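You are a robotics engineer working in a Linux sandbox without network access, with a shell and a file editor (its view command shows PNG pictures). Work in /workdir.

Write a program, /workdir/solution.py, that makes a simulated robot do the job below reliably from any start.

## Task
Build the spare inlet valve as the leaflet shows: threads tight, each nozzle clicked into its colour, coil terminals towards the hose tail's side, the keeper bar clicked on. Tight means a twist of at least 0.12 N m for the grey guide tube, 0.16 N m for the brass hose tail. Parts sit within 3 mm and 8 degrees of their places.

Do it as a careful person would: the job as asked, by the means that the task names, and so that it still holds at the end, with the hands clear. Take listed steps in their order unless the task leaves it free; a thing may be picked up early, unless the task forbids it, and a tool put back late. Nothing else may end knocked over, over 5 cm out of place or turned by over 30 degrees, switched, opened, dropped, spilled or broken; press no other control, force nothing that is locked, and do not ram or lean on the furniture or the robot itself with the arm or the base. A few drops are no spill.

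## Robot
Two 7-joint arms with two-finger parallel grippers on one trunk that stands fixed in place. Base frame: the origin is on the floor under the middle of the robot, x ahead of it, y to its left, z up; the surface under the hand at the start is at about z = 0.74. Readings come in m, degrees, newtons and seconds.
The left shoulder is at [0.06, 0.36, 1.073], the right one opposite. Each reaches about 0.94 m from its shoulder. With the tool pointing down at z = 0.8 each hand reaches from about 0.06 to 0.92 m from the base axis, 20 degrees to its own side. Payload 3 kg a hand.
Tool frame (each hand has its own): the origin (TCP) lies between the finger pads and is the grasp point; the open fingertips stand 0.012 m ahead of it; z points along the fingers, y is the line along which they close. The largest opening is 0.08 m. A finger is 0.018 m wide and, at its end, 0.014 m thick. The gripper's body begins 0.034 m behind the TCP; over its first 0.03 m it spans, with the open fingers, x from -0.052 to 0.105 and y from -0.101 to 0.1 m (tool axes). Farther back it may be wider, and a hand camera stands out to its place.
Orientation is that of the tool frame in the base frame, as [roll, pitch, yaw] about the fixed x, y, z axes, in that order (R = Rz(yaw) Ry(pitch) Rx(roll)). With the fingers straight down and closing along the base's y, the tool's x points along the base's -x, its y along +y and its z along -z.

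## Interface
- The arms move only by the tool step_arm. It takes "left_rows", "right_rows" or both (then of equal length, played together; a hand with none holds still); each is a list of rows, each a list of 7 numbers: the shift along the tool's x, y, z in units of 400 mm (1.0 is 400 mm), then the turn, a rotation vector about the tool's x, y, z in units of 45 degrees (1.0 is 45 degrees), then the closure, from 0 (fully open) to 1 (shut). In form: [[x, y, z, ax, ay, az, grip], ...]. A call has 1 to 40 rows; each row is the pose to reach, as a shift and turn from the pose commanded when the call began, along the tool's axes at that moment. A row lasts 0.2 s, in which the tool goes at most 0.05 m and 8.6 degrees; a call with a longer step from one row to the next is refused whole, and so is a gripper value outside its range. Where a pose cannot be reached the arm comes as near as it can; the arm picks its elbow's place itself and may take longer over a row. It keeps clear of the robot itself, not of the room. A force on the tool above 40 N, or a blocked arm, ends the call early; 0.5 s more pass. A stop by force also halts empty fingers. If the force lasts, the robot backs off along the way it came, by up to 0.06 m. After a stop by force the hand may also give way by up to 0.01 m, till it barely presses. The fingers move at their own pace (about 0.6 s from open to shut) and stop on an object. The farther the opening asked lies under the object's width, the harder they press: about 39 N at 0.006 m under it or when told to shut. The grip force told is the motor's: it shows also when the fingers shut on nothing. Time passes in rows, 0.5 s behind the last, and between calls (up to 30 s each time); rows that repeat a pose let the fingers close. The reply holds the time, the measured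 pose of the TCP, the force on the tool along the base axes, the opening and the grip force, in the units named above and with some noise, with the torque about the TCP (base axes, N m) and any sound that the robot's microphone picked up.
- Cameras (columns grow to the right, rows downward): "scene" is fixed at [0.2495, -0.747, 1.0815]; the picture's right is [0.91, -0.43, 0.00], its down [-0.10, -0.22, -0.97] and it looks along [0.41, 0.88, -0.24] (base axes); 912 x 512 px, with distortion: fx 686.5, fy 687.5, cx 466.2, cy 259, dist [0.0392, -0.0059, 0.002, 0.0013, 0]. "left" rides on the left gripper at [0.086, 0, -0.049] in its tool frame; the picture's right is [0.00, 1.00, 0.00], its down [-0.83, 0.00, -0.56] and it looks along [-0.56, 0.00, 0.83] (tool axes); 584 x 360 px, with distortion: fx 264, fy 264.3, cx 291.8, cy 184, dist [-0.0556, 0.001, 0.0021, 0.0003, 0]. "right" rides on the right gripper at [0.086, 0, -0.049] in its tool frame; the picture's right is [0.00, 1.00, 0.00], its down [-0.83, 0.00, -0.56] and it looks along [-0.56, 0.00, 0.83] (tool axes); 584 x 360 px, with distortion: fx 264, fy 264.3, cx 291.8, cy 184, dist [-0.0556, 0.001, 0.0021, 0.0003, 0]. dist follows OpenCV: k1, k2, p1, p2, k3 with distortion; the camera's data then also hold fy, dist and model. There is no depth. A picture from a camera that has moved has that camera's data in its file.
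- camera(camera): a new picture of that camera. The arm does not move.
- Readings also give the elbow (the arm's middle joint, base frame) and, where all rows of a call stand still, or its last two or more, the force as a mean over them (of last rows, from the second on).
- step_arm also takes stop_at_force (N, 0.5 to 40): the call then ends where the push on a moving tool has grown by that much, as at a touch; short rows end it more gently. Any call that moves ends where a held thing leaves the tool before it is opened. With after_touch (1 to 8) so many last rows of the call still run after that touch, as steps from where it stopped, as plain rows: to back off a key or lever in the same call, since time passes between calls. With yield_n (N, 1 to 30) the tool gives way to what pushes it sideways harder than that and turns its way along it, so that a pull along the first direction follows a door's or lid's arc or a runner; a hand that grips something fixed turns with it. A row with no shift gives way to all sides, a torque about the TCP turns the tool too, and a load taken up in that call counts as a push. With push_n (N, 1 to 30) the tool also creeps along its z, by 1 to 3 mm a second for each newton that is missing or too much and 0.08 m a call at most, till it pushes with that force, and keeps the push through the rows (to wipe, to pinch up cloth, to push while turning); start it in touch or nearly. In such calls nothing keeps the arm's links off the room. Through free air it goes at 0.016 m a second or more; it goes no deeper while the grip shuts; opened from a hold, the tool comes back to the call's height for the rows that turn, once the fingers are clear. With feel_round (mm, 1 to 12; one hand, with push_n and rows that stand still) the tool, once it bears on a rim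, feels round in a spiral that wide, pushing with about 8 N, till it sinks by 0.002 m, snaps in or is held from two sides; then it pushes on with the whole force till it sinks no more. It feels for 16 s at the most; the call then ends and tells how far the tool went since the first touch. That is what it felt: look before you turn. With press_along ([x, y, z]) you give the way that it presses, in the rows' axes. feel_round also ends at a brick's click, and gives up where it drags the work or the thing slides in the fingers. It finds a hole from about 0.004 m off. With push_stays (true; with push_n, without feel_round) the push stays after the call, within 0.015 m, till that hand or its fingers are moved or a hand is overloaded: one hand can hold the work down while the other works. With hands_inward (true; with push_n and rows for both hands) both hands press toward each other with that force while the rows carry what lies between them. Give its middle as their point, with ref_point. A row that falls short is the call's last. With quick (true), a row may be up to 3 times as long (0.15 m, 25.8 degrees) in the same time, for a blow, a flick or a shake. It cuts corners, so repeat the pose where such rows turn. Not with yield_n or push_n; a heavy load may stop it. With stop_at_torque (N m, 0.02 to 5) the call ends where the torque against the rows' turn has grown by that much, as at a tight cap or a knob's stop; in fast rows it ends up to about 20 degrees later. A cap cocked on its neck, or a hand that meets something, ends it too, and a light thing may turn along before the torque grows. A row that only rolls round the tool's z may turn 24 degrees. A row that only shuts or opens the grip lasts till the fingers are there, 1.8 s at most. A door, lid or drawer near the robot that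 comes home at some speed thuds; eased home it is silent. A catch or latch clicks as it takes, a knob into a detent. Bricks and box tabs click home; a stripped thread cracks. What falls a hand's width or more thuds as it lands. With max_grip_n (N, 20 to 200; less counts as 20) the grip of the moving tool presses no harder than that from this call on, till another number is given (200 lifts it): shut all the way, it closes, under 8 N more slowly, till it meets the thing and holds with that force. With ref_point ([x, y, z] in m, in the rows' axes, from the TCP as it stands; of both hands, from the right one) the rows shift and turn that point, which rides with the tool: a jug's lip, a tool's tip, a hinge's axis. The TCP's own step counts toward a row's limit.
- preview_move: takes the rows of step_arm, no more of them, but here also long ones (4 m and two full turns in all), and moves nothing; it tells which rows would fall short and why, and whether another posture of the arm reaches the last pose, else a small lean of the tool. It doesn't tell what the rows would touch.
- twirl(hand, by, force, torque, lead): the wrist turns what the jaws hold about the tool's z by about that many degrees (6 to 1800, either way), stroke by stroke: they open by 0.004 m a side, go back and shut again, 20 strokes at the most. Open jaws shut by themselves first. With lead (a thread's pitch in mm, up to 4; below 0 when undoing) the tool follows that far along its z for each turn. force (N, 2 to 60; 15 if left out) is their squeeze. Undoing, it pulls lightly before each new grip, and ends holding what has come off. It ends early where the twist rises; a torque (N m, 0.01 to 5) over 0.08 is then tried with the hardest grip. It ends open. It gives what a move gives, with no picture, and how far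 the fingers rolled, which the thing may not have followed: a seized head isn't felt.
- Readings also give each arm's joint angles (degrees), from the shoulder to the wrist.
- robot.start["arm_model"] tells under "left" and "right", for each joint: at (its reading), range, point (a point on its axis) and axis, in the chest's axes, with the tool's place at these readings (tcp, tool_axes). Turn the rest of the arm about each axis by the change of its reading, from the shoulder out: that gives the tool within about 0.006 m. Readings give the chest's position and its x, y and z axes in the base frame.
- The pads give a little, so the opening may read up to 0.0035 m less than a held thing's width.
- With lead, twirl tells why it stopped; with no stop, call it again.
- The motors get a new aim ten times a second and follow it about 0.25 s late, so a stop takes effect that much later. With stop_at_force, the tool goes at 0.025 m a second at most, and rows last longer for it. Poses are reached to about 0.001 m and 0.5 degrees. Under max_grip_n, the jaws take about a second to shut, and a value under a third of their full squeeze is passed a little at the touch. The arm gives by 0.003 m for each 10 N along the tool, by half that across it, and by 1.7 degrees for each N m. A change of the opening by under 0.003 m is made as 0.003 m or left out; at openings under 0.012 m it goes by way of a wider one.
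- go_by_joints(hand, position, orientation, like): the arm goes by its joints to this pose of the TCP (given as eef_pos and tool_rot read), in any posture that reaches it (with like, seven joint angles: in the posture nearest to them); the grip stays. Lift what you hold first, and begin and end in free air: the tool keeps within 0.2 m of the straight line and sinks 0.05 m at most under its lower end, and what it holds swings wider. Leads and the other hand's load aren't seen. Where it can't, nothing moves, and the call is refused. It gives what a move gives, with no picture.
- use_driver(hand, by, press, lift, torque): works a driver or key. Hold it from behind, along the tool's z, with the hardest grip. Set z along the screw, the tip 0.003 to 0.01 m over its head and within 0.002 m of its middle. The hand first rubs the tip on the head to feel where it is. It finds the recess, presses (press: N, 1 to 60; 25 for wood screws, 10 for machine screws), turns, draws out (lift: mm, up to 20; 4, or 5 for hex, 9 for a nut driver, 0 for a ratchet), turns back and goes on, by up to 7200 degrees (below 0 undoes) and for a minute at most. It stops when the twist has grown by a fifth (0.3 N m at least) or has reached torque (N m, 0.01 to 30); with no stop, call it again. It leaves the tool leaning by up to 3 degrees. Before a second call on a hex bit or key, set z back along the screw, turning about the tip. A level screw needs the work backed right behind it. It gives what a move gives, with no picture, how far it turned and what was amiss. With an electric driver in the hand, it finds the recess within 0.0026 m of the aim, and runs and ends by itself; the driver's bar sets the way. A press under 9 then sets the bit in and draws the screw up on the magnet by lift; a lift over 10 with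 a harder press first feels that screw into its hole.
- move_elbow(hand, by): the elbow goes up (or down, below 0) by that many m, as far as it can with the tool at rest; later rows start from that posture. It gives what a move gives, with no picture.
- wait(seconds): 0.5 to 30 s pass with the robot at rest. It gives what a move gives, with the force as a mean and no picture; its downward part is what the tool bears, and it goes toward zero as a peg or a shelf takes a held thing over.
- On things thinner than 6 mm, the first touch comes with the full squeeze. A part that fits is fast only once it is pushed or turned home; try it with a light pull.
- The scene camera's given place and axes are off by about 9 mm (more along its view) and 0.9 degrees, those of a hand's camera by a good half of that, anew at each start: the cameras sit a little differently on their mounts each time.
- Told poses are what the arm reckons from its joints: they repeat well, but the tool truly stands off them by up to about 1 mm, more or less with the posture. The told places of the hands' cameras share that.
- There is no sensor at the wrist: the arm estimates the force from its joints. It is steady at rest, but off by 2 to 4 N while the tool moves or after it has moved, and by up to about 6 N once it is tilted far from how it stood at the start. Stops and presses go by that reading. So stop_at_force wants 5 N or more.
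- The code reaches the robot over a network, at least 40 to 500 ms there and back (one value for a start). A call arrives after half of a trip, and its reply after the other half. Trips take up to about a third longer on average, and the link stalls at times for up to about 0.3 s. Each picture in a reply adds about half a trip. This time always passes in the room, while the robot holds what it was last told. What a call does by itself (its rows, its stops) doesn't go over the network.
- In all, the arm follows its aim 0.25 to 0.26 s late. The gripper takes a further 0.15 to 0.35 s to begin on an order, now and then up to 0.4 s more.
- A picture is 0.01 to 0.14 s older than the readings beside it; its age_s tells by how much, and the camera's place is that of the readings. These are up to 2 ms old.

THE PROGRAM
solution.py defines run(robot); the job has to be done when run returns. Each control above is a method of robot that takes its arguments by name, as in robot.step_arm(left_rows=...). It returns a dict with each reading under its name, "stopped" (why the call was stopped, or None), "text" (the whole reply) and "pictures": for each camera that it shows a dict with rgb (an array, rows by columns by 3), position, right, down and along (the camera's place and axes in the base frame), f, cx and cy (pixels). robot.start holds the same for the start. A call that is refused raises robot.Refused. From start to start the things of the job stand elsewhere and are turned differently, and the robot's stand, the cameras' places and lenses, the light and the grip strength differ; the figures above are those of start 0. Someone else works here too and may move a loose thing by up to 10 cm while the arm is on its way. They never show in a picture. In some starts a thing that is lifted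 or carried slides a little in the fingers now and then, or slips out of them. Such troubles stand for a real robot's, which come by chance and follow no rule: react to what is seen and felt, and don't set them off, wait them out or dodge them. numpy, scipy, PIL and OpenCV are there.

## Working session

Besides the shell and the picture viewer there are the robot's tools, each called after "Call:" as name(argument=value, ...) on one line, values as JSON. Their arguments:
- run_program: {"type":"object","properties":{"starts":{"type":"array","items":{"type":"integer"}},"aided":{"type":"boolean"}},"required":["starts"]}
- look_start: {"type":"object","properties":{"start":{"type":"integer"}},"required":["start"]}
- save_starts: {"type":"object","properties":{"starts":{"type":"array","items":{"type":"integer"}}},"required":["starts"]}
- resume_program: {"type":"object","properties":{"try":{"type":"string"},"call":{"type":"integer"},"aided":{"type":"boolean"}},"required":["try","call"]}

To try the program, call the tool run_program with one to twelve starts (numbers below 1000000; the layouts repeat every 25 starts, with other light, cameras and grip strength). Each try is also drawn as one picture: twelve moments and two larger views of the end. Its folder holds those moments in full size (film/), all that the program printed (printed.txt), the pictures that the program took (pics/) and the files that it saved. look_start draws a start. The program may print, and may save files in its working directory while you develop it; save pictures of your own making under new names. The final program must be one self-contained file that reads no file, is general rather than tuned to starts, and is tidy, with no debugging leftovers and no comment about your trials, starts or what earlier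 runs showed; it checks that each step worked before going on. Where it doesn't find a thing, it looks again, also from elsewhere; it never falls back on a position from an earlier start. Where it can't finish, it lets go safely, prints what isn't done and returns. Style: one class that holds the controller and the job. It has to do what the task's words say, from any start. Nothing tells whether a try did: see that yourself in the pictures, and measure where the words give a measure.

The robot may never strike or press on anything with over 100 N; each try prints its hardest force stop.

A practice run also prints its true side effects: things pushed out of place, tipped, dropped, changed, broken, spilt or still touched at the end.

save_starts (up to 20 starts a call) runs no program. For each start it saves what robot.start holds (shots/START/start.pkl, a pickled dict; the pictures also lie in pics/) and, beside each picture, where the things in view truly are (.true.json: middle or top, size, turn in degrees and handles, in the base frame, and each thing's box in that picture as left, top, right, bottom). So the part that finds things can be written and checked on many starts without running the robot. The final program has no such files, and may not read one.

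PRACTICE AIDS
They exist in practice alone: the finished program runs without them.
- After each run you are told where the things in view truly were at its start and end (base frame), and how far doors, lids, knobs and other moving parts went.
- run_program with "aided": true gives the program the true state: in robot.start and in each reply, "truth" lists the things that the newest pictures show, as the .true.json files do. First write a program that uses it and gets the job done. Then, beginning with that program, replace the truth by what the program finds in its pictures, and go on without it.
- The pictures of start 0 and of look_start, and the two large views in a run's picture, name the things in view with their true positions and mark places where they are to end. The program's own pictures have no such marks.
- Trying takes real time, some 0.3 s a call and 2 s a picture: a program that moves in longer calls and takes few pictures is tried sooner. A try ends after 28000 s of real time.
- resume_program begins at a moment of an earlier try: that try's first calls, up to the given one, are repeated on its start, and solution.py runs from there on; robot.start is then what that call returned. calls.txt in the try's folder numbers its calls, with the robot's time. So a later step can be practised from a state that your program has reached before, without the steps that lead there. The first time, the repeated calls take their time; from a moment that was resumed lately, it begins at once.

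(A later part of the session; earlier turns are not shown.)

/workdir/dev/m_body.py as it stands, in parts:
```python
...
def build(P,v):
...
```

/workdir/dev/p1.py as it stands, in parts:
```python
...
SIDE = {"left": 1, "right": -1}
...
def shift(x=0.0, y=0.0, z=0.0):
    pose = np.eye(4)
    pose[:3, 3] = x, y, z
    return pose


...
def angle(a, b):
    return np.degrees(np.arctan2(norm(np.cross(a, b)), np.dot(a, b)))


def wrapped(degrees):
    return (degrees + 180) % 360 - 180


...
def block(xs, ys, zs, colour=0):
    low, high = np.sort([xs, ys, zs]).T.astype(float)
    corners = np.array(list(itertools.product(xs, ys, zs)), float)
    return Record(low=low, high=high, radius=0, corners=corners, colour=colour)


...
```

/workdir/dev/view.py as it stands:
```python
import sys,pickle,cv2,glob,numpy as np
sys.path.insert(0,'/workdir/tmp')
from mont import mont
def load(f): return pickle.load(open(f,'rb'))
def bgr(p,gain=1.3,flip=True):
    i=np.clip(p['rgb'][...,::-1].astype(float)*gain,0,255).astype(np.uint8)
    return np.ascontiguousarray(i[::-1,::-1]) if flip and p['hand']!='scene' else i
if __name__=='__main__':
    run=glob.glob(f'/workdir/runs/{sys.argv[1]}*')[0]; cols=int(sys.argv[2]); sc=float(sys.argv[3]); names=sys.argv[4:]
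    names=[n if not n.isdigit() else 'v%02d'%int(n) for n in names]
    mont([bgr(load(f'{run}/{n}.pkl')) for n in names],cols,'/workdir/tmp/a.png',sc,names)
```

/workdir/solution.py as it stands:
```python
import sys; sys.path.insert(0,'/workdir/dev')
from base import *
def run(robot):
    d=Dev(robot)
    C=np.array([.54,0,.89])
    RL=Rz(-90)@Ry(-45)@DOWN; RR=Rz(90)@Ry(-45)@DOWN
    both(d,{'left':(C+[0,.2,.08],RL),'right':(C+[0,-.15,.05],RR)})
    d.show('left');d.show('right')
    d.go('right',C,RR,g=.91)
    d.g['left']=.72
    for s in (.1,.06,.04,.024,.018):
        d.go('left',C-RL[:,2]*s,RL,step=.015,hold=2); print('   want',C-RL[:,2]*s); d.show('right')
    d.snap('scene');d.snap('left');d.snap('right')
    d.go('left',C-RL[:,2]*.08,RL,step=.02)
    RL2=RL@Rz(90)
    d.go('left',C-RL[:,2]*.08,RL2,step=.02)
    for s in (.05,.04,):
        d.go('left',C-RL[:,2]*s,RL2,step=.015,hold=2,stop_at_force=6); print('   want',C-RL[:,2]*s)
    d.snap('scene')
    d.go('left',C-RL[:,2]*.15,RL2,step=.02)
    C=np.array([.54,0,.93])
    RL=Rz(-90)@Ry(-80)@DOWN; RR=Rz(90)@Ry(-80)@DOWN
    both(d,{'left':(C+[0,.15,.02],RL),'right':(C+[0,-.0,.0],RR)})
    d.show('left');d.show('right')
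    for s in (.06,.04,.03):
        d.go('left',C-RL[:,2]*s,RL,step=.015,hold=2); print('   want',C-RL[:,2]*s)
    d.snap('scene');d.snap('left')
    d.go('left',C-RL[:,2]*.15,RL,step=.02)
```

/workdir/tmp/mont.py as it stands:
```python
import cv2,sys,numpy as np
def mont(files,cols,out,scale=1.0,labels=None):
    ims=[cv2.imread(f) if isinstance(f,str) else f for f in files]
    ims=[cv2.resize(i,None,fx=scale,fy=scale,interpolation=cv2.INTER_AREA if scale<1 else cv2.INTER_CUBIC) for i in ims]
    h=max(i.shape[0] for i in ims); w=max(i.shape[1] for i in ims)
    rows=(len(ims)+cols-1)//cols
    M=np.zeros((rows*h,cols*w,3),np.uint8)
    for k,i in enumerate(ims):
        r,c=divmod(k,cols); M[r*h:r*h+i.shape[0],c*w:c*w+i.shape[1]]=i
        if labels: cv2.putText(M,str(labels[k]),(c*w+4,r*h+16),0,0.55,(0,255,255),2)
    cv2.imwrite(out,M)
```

Call:
run_program(starts=[2])

```text
start 2: the program ran to its end; ended at 34 s after 23 calls; force stops 0; side effects: none; picture: runs/009_start2/film.png
truly, at the start (base frame, m): diaphragm plunger middle [0.789, -0.084, 0.747], turned 134.0 degrees; blue solenoid coil middle [0.505, -0.223, 0.766], turned -55.0 degrees; diaphragm plunger middle [0.494, 0.13, 0.764], turned 148.0 degrees; blue solenoid coil middle [0.602, -0.232, 0.766], turned 6.0 degrees; diaphragm plunger middle [0.507, -0.113, 0.764], turned -85.0 degrees; blue solenoid coil middle [0.686, -0.187, 0.766], turned -123.0 degrees; diaphragm plunger middle [0.683, 0.257, 0.764], turned 70.0 degrees; blue solenoid coil middle [0.462, -0.052, 0.754], turned 92.0 degrees; orange inlet strainer middle [0.498, 0.017, 0.765], turned -114.0 degrees; grey guide tube middle [0.763, 0.08, 0.757], turned 50.0 degrees; red flow nozzle middle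 [0.775, -0.302, 0.747], turned -6.0 degrees; grey guide tube middle [0.598, 0.195, 0.779], turned -90.0 degrees; yellow flow nozzle middle [0.634, -0.366, 0.747], turned -62.0 degrees; grey guide tube middle [0.658, 0.195, 0.779], turned -90.0 degrees; green flow nozzle middle [0.678, -0.348, 0.758], turned 87.0 degrees; grey guide tube middle [0.806, 0.231, 0.753], turned 100.0 degrees
truly, at the end (base frame, m): diaphragm plunger middle [0.789, -0.084, 0.747], turned 134.0 degrees; blue solenoid coil middle [0.505, -0.223, 0.766], turned -55.0 degrees; blue solenoid coil middle [0.602, -0.232, 0.766], turned 6.0 degrees; blue solenoid coil middle [0.686, -0.187, 0.766], turned -123.0 degrees; diaphragm plunger middle [0.683, 0.257, 0.764], turned 70.0 degrees; grey guide tube middle [0.763, 0.08, 0.757], turned 50.0 degrees; red flow nozzle middle [0.775, -0.302, 0.747], turned -6.0 degrees; grey guide tube middle [0.598, 0.195, 0.779], turned -90.0 degrees; grey guide tube middle [0.658, 0.195, 0.779], turned -90.0 degrees; green flow nozzle middle [0.678, -0.348, 0.758], turned 87.0 degrees; grey guide tube middle [0.806, 0.231, 0.753], turned 100.0 degrees; blue flow nozzle middle [0.724, -0.376, 0.75], turned -77.0 degrees; brass hose tail middle [0.526, 0.239, 0.771], turned -18.0 degrees; black keeper bar middle [0.543, -0.04, 0.763], turned -90.0 degrees; inlet valve body middle [0.667, -0.04, 0.769], turned -90.0 degrees; inlet valve work board middle [0.628, -0.04, 0.751], turned -90.0 degrees
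 q [47.2, 21.9, -16.9, 123.5, 84.2, 42.9, -127.5]   []
go t 13.2 left [0.5403, 0.0135, 0.9034] [179.8, 45.0, 90.0] F [-0.3, 4.4, 0.2] T [-0.31, -0.08, 0.24] w 0.0224 0.1 q [10.4, 19.5, 20.8, 125.9, 72.7, 33.1, -123.6]   []
   want [0.54       0.01272792 0.90272792]
 t 13.2 right [0.5394, -0.002, 0.8884] [-179.8, 45.0, -89.6] F [1.8, -2.0, -1.4] T [-0.04, 0.18, 0.11] w 0.0079 0.4 q [47.2, 21.9, -16.9, 123.6, 84.3, 42.9, -127.8]   []
go t 15.0 left [0.5402, 0.0557, 0.9457] [179.8, 45.0, 90.0] F [-2.0, -0.4, -1.3] T [-0.04, -0.15, 0.38] w 0.0226 0.1 q [7.2, 11.1, 18.7, 130.2, 68.5, 39.4, -120.5]   []
go t 18.1 left [0.5397, 0.0567, 0.9468] [135.3, 0.1, -0.2] F [0.2, 0.1, -1.3] T [-0.18, 0.01, 0.21] w 0.0226 0.0 q [-6.1, 12.1, 32.3, 130.5, 64.9, 37.5, -208.6]   []
go t 20.3 left [0.5405, 0.0346, 0.9258] [134.8, 0.1, -0.2] F [-1.0, -0.3, -1.8] T [-0.14, -0.13, 0.46] w 0.0226 0.0 q [-12.7, 18.8, 42.3, 128.9, 63.2, 31.1, -208.6]   []
   want [0.54       0.03535534 0.92535534]
go t 21.6 left [0.5396, 0.0287, 0.9184] [134.8, 0.1, 0.3] F [-1.1, 0.1, -1.1] T [-0.13, -0.07, 0.37] w 0.0226 0.1 q [-11.9, 20.2, 42.5, 128.5, 64.0, 29.2, -209.1]   []
   want [0.54       0.02828427 0.91828427]
go t 23.7 left [0.5399, 0.1054, 0.9958] [135.3, 0.0, -0.1] F [-2.0, -0.9, -2.4] T [0.07, -0.06, 0.4] w 0.0226 0.0 q [-20.2, 2.9, 39.5, 133.1, 61.3, 46.9, -206.0]   []
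 t 27.0 left [0.54, 0.1503, 0.9499] [178.6, 80.2, 88.5] F [-0.8, -0.1, -2.0] T [-0.17, 0.22, 0.23] w 0.0226 0.0 q [-30.5, 20.5, 34.3, 133.0, 80.9, 70.8, -148.8]   []
 t 27.0 right [0.5407, -0.0, 0.9305] [179.6, 79.8, -90.6] F [2.1, -0.2, 0.1] T [0.16, 0.13, -0.11] w 0.0078 0.1 q [33.8, 23.9, -13.2, 126.3, 106.3, 74.7, -148.7]   []
go t 29.4 left [0.5402, 0.0587, 0.9403] [-179.2, 79.9, 90.9] F [-0.1, 1.2, -1.3] T [-0.09, 0.09, 0.17] w 0.0226 0.0 q [-22.3, 25.0, 38.5, 129.8, 89.3, 61.3, -150.2]   []
   want [0.54       0.05908847 0.94041889]
go t 30.7 left [0.5404, 0.0395, 0.9375] [-179.3, 79.9, 90.8] F [-1.0, 0.1, -2.3] T [-0.23, 0.22, 0.2] w 0.0226 0.0 q [-20.4, 26.5, 39.2, 128.5, 90.8, 59.3, -150.7]   []
   want [0.54       0.03939231 0.93694593]
go t 31.8 left [0.5396, 0.0294, 0.9347] [178.0, 80.0, 88.0] F [-0.4, 0.3, -1.2] T [-0.11, 0.09, 0.27] w 0.0226 0.0 q [-19.4, 27.4, 39.5, 127.9, 91.6, 58.3, -151.6]   []
   want [0.54       0.02954423 0.93520945]
go t 34.1 left [0.5402, 0.148, 0.9558] [-179.2, 80.0, 90.9] F [0.1, 0.3, -0.8] T [-0.09, 0.16, 0.16] w 0.0226 0.0 q [-29.5, 19.2, 33.7, 133.2, 81.6, 71.0, -147.8]   []
```

```bash
cd /workdir && cut -c1-260 runs/009_start2/printed.txt | head -18; python dev/view.py 009_start2 2 1 1 2 3 4 5 6
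```

```text
 t 3.6 left [0.5399, 0.1997, 0.97] [179.7, 45.1, 89.9] F [-0.9, -0.9, -2.0] T [-0.04, -0.09, 0.34] w 0.08 0.1 q [-2.5, 2.2, 9.6, 136.4, 60.1, 53.6, -125.8]   []
 t 3.6 right [0.5402, -0.1499, 0.9404] [180.0, 45.1, -90.0] F [2.2, 0.3, 0.4] T [0.11, 0.16, -0.03] w 0.08 0.1 q [38.9, 8.0, -25.6, 134.6, 69.0, 51.5, -128.5]   []
go t 5.1 right [0.5393, 0.0002, 0.8896] [-179.8, 45.0, -89.7] F [1.4, 1.0, 0.2] T [-0.04, 0.03, -0.06] w 0.0078 0.1 q [47.3, 21.9, -16.9, 123.5, 84.2, 42.9, -127.4]   []
go t 7.8 left [0.5389, 0.0714, 0.9602] [-179.6, 45.0, 89.9] F [-1.2, 1.9, -0.5] T [-0.06, 0.04, 0.46] w 0.0226 0.0 q [6.2, 8.4, 17.4, 131.2, 66.3, 42.7, -119.2]   []
   want [0.54       0.07071068 0.96071068]
 t 7.8 right [0.5395, -0.0003, 0.8896] [-179.8, 45.1, -89.7] F [1.1, 1.3, 0.0] T [-0.06, 0.04, -0.07] w 0.0078 0.0 q [47.3, 21.9, -16.9, 123.5, 84.2, 42.9, -127.5]   []
go t 9.4 left [0.5408, 0.0417, 0.9327] [179.8, 45.0, 89.9] F [-0.8, 0.8, -0.3] T [0.08, 0.03, 0.33] w 0.0226 0.0 q [8.4, 13.7, 19.2, 128.8, 69.7, 37.4, -121.3]   []
   want [0.54       0.04242641 0.93242641]
 t 9.4 right [0.5396, -0.0003, 0.8896] [-179.8, 45.1, -89.7] F [1.6, 1.0, 0.8] T [-0.11, 0.11, -0.03] w 0.0078 0.1 q [47.2, 21.9, -16.9, 123.5, 84.2, 42.9, -127.5]   []
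go t 10.7 left [0.5396, 0.0286, 0.9181] [179.8, 45.0, 89.9] F [0.7, -0.3, -0.2] T [-0.04, 0.01, 0.22] w 0.0226 0.1 q [9.4, 16.4, 20.1, 127.7, 71.3, 35.3, -122.6]   []
   want [0.54       0.02828427 0.91828427]
 t 10.7 right [0.5396, -0.0002, 0.8896] [-179.8, 45.1, -89.7] F [1.7, 1.1, 0.8] T [-0.1, 0.11, -0.04] w 0.0078 0.1 q [47.2, 21.9, -16.9, 123.5, 84.2, 42.9, -127.5]   []
go t 12.1 left [0.5402, 0.0173, 0.9069] [-179.5, 45.0, 90.4] F [-0.7, 0.5, -2.3] T [-0.19, -0.1, 0.21] w 0.0226 0.0 q [10.2, 18.8, 20.5, 126.2, 71.9, 34.0, -122.8]   []
   want [0.54       0.01697056 0.90697056]
 t 12.1 right [0.5395, -0.0003, 0.8897] [-179.8, 45.1, -89.7] F [1.7, 1.0, 0.8] T [-0.08, 0.13, -0.04] w 0.0078 0.0 q [47.2, 21.9, -16.9, 123.5, 84.2, 42.9, -127.5]   []
go t 13.2 left [0.5403, 0.0135, 0.9034] [179.8, 45.0, 90.0] F [-0.3, 4.4, 0.2] T [-0.31, -0.08, 0.24] w 0.0224 0.1 q [10.4, 19.5, 20.8, 125.9, 72.7, 33.1, -123.6]   []
   want [0.54       0.01272792 0.90272792]
 t 13.2 right [0.5394, -0.002, 0.8884] [-179.8, 45.0, -89.6] F [1.8, -2.0, -1.4] T [-0.04, 0.18, 0.11] w 0.0079 0.4 q [47.2, 21.9, -16.9, 123.6, 84.3, 42.9, -127.8]   []
```

View /workdir/tmp/a.png

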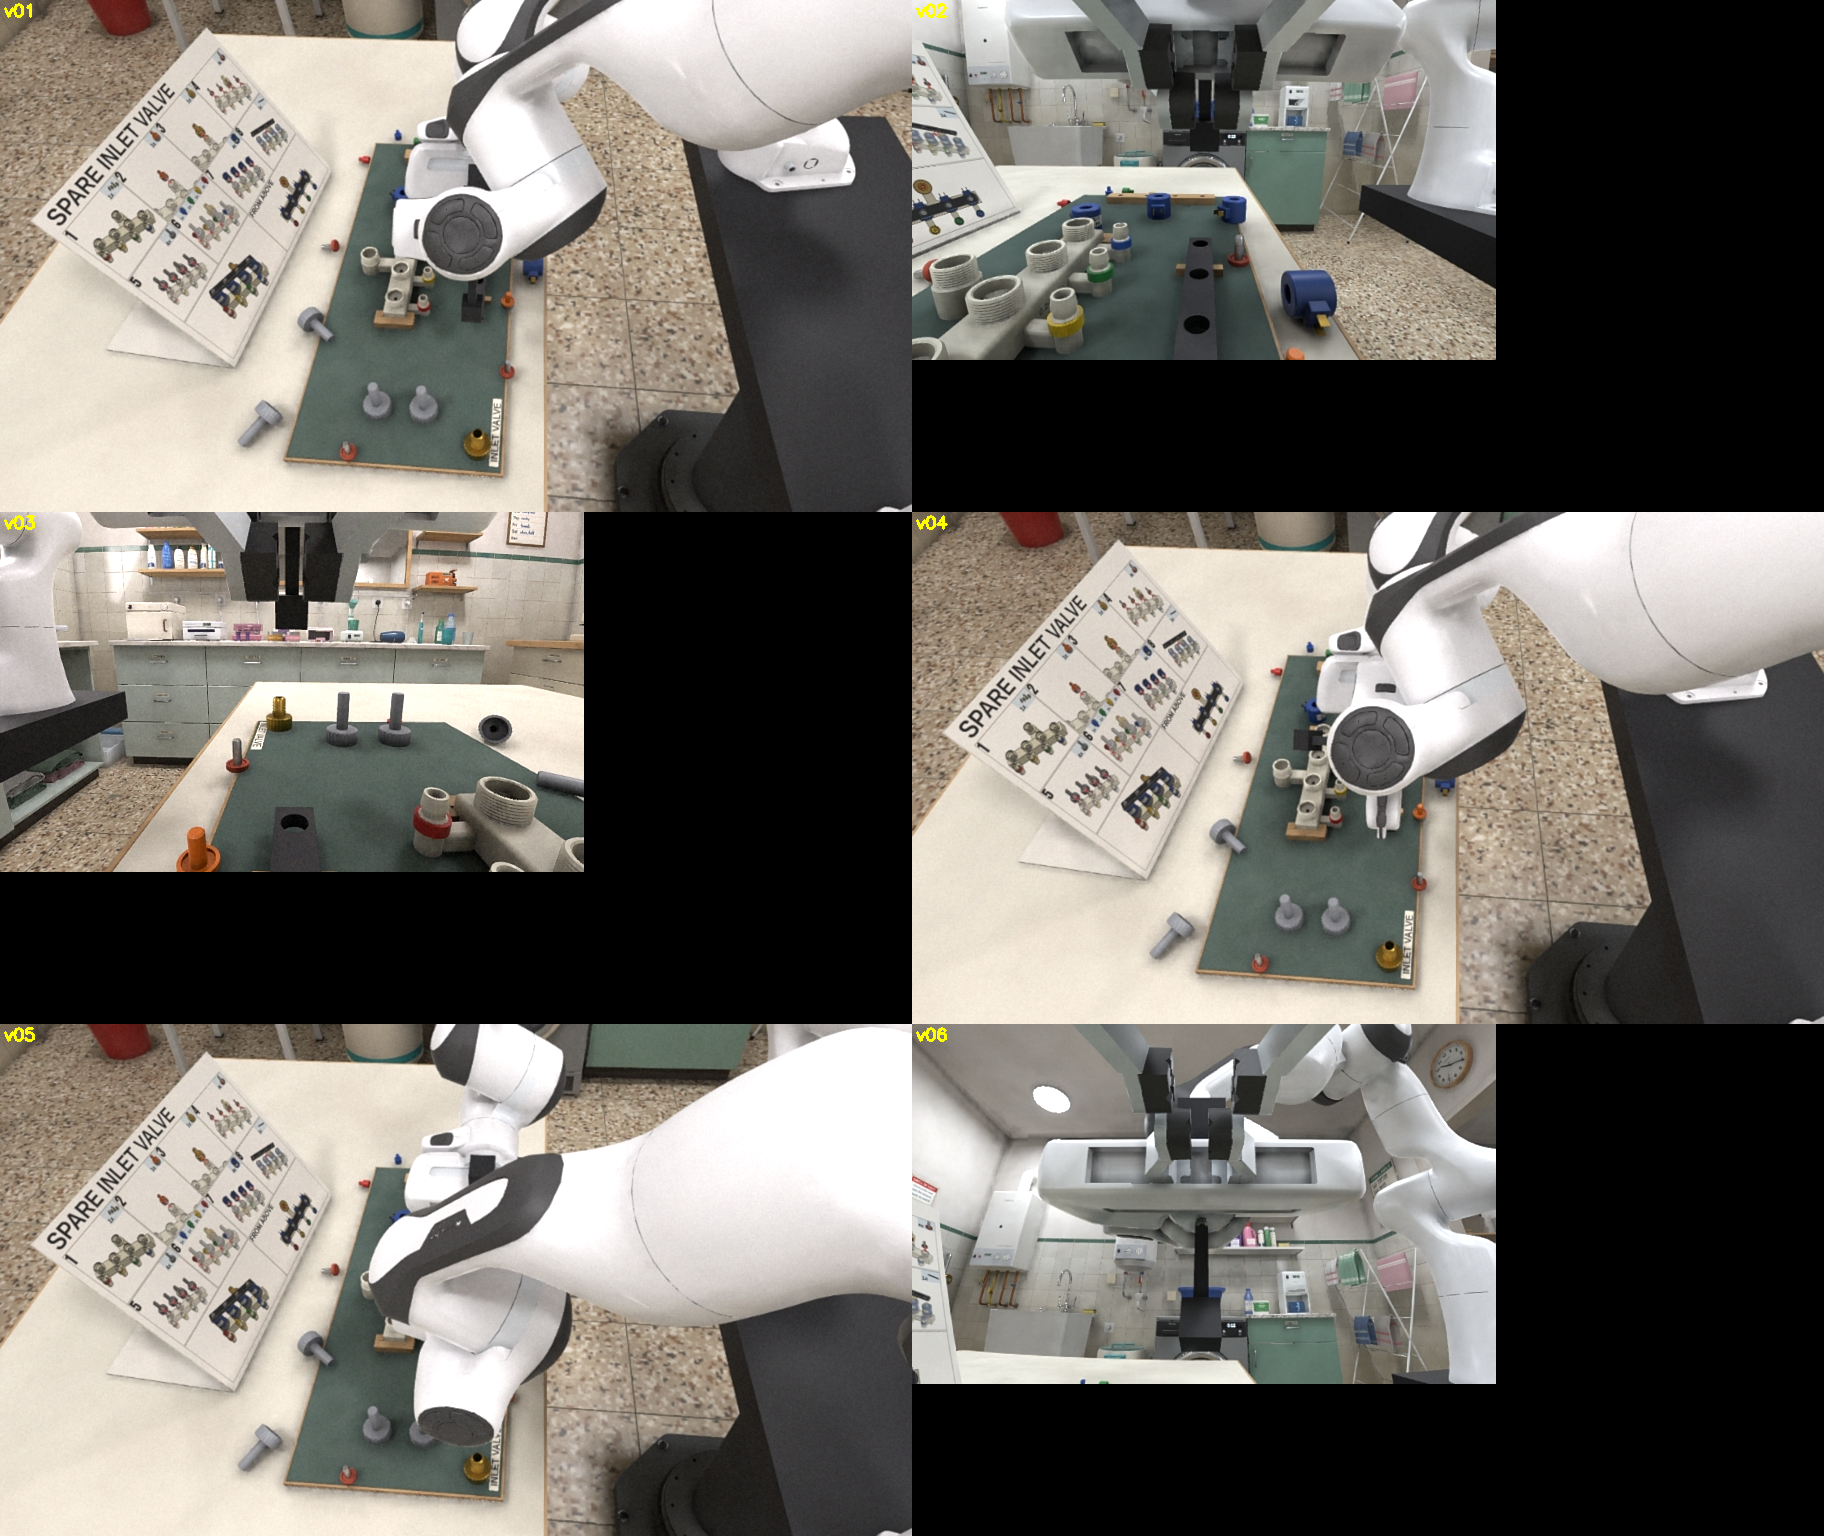

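```bash
cd /workdir
cat > dev/p2.py <<'E'


# ---------------------------------------------------------------- reach and room

SHOULDER = np.array([60, 360, 1073])
HAND = [block((-27, 27), (-103, 103), (-50, -33)), block((-33, 33), (-103, 103), (-105, -50)),
        block((-54, -25), (-25, 25), (-95, -48)), block((25, 66), (-15, 15), (-100, -52)),
        block((66, 107), (-22, 22), (-85, -39)), block((-48, 48), (-48, 48), (-260, -105))]
PAD = 2.2


def unit(vectors):
    return vectors / (norm(vectors, axis=-1, keepdims=True) + 1e-12)


def across(vectors, axes):
    """The unit vectors at right angles to the axes that come nearest to the vectors."""
    return unit(vectors - (vectors * axes).sum(-1, keepdims=True) * axes)


def posture(hand, tools):
    """For each tool pose, roughly: the span from shoulder to wrist, the wrist's bend and the last joint's angle."""
    tools = np.asarray(tools)
    forearm = flange = tools[..., :3, 3] - 207 * tools[..., :3, 2] - SHOULDER * [1, SIDE[hand], 1]
    for _ in range(3):
        outward = across(forearm, tools[..., :3, 2])
        wrist = flange - 88 * outward
        span = norm(wrist, axis=-1, keepdims=True)
        cosine = np.minimum((span ** 2 + 393 ** 2 - 327 ** 2) / (2 * 393 * span), 1)
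        forearm = cosine * unit(wrist) + np.sqrt(1 - cosine ** 2) * across(-Z, unit(wrist))
    x, y, z = np.moveaxis((forearm[..., None] * tools[..., :3, :3]).sum(-2), -1, 0)
    roll = SIDE[hand] * np.degrees(np.arctan2(y, -x))
    return span[..., 0], np.degrees(np.arccos(np.clip(z, -1, 1))), wrapped(45 - roll) * -1 - 45 + 90 - 45
E
cat > dev/t_post.py <<'E'
import re,glob,numpy as np
exec(open('/workdir/dev/p1.py').read()+open('/workdir/dev/p2.py').read())
np.set_printoptions(precision=0,suppress=True)
seen=set()
for f in sorted(glob.glob('/workdir/runs/00[4-79]*/printed.txt')):
    for l in open(f):
        m=re.search(r'(left|right) (\[.*?\]) (\[.*?\]) F.* q (\[.*?\])',l)
        if not m: continue
        h=m[1];p,r,q=map(eval,m.groups()[1:])
        key=(h,round(q[6]/25),round(q[4]/25),round(q[3]/30))
        if key in seen: continue
        seen.add(key)
        T=shift(*np.array(p)*1e3);T[:3,:3]=Rotation.from_euler('xyz',r,degrees=True).as_matrix()
        tools=T
        s,b,_=posture(h,T)
        forearm = flange = T[:3,3]-207*T[:3,2]-SHOULDER*[1,SIDE[h],1]
        for _ in range(3):
            o=across(forearm,T[:3,2]);w=flange-88*o;sp=norm(w);c=min((sp**2+393**2-327**2)/(2*393*sp),1);forearm=c*unit(w)+np.sqrt(1-c*c)*across(-Z,unit(w))
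        x,y,z=forearm@T[:3,:3]
        print(h[0],np.array(p)*1e3,np.array(r),'q',np.array(q),'span %.0f bend %.0f roll %.0f'%(s,b,np.degrees(np.arctan2(y,-x))))
E
python dev/t_post.py | sort -k1,1 | head -70; df -h /workdir | tail -1
```

```text
l [ 600.  301. 1000.] [ 180.   -0. -180.] q [-13.   4.  20. 125.  -2.  52.   8.] span 476 bend 64 roll -6
l [462. -54. 829.] [-180.   -0.  110.] q [ 23.  29.  22. 120. -19.  34. -11.] span 492 bend 44 roll 24
l [477. -52. 828.] [-180.  -10. -180.] q [ 30.  31.  14. 114.  -0.  43.  43.] span 525 bend 56 roll -38
l [477. 131. 830.] [ 180.   20. -180.] q [ 58.  18. -34. 148. -48.  -1.  75.] span 343 bend 13 roll -74
l [482.  17. 830.] [180.  20. 180.] q [ 56.  22. -19. 136. -35.  10.  74.] span 417 bend 22 roll -70
l [526. 239. 785.] [-180.    0. -180.] q [ 12.  23.   2. 140.  -2.  18.  16.] span 402 bend 30 roll -14
l [531. -16. 842.] [-180.   10. -120.] q [ 48.  30.  -8. 114.  -9.  39. 108.] span 522 bend 51 roll -109
l [539.  71. 960.] [-180.   45.   90.] q [   6.    8.   17.  131.   66.   43. -119.] span 430 bend 50 roll 109
l [540.  57. 947.] [135.   0.  -0.] q [  -6.   12.   32.  130.   65.   38. -209.] span 435 bend 47 roll -160
l [540. 105. 996.] [135.   0.  -0.] q [ -20.    3.   40.  133.   61.   47. -206.] span 423 bend 54 roll -163
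l [540. 150. 950.] [179.  80.  88.] q [ -30.   20.   34.  133.   81.   71. -149.] span 422 bend 81 roll 140
l [540. 200. 970.] [180.  45.  90.] q [  -2.    2.   10.  136.   60.   54. -126.] span 407 bend 60 roll 117
l [550. 100. 980.] [ -84.   90. -174.] q [  -2.   20.    9.  130.   94.   84. -149.] span 436 bend 86 roll 140
l [550. 100. 980.] [-180.   40.  130.] q [ 15.   3.  18. 138.  81.  10. -94.] span 369 bend 15 roll 81
l [550. 100. 980.] [180.  -0. -50.] q [104.  58. -91. 119.  61.  76. 119.] span 480 bend 61 roll -158
l [550. 100. 980.] [180.  -0. -90.] q [ 24.   7.   4. 124.  -0.  49. 118.] span 481 bend 61 roll -118
l [550. 100. 980.] [180.  40.  90.] q [  11.    5.   10.  131.   58.   44. -113.] span 433 bend 51 roll 103
l [559.   0. 825.] [ 180.  -10. -180.] q [ 24.  36.  12. 105.  -2.  48.  36.] span 558 bend 60 roll -31
l [568. 195. 852.] [ 180.   20. -180.] q [ 17.  18.  -4. 139. -43.   6.  56.] span 391 bend 16 roll -40
l [599. 100. 920.] [ 180.    0. -180.] q [  1.  22.  26. 116. -13.  45.  35.] span 514 bend 57 roll -26
l [614. -24. 858.] [ 180.   25. -150.] q [ 55.  36. -19. 105. -23.  34.  89.] span 559 bend 48 roll -90
l [624.  -0. 996.] [-180.  -25.  180.] q [23. 42.  8. 66.  7. 94. 30.] span 678 bend 106 roll -30
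l [634.  50. 845.] [-180.   20.  180.] q [ 34.  32.  -6. 116. -23.  16.  50.] span 512 bend 28 roll -46
l [650.  -0. 863.] [-180.    0.  180.] q [29. 39.  3. 93. -2. 48. 32.] span 603 bend 60 roll -31
l [653.   3. 864.] [-180.    0.  135.] q [22. 40. 11. 93. -9. 48. -8.] span 604 bend 60 roll 14
l [653.  -3. 863.] [-180.   -0. -135.] q [36. 40. -5. 92.  5. 48. 74.] span 607 bend 60 roll -76
l [654.  15. 880.] [-180.   -0.   95.] q [ 14.  38.  19.  94. -15.  50. -46.] span 599 bend 61 roll 55
l [654. -16. 880.] [-180.    0.  -95.] q [ 43.  40. -12.  90.  10.  51. 112.] span 614 bend 63 roll -118
l [657.  38. 887.] [-180.    0.  102.] q [ 14.  36.  17.  96. -12.  50. -42.] span 591 bend 61 roll 50
l [658.  39. 838.] [-180.   -0.   -0.] q [  -0.   46.   34.   95.  -32.   49. -133.] span 590 bend 55 roll 152
l [681.   0. 896.] [ 180.  -25. -180.] q [24. 64.  7. 40.  5. 97. 28.] span 714 bend 109 roll -28
l [710. -40. 797.] [ 180.   -0. -140.] q [36. 60. -6. 65.  6. 55. 69.] span 680 bend 67 roll -72
l [710. -40. 810.] [-180.   -1.   44.] q [ 19.  61.  20.  65. -21.  58. -95.] span 678 bend 68 roll 104
l [710. -40. 812.] [-180.   -1.  120.] q [ 26.  59.   9.  65. -10.  57. -25.] span 680 bend 69 roll 29
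l [775.  72. 831.] [-180.  -10.  150.] q [ 18.  78.  17.  26. -18.  87.  -5.] span 719 bend 96 roll 8
r [ 500. -450. 1050.] [-180.   -0. -180.] q [ -7. -16.  -4. 139.  -1.  57. -10.] span 406 bend 69 roll -12
r [ 550. -200.  999.] [-180.    0.  180.] q [ -4.  -0.  22. 130.   0.  50.  18.] span 447 bend 62 roll 18
r [ 551.   29. 1026.] [-180.   55.  -90.] q [  10.   10.   21.  122.   75.   43. -116.] span 473 bend 49 roll -106
r [ 578. -233.  836.] [ 180.   20. -180.] q [ 29.  20. -15. 142. -10.  -1.  25.] span 389 bend 12 roll 34
r [ 600. -150.  980.] [-179.   45.  -89.] q [  -8.   12.   21.  124.   56.   50. -118.] span 469 bend 60 roll -111
r [ 635. -232.  833.] [-180.  -25. -180.] q [-3. 40. 16. 96. -6. 70. 15.] span 594 bend 82 roll 9
r [ 645. -346.  803.] [ 180.  -10. -120.] q [ -4.  33.   7. 114. -19.  40. -43.] span 521 bend 51 roll -50
r [ 658. -365.  803.] [180. -10. 180.] q [ -1.  36.   1. 108.  -0.  46.  -0.] span 548 bend 58 roll -0
r [ 798. -302.  802.] [180. -10. 180.] q [ -2.  63.  11.  58. -10.  70.   8.] span 692 bend 81 roll 4
r [541.  -0. 930.] [180.  80. -91.] q [  34.   24.  -13.  126.  106.   75. -149.] span 455 bend 68 roll -140
/dev/vda        252G  1.8G   80G   3% /
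```

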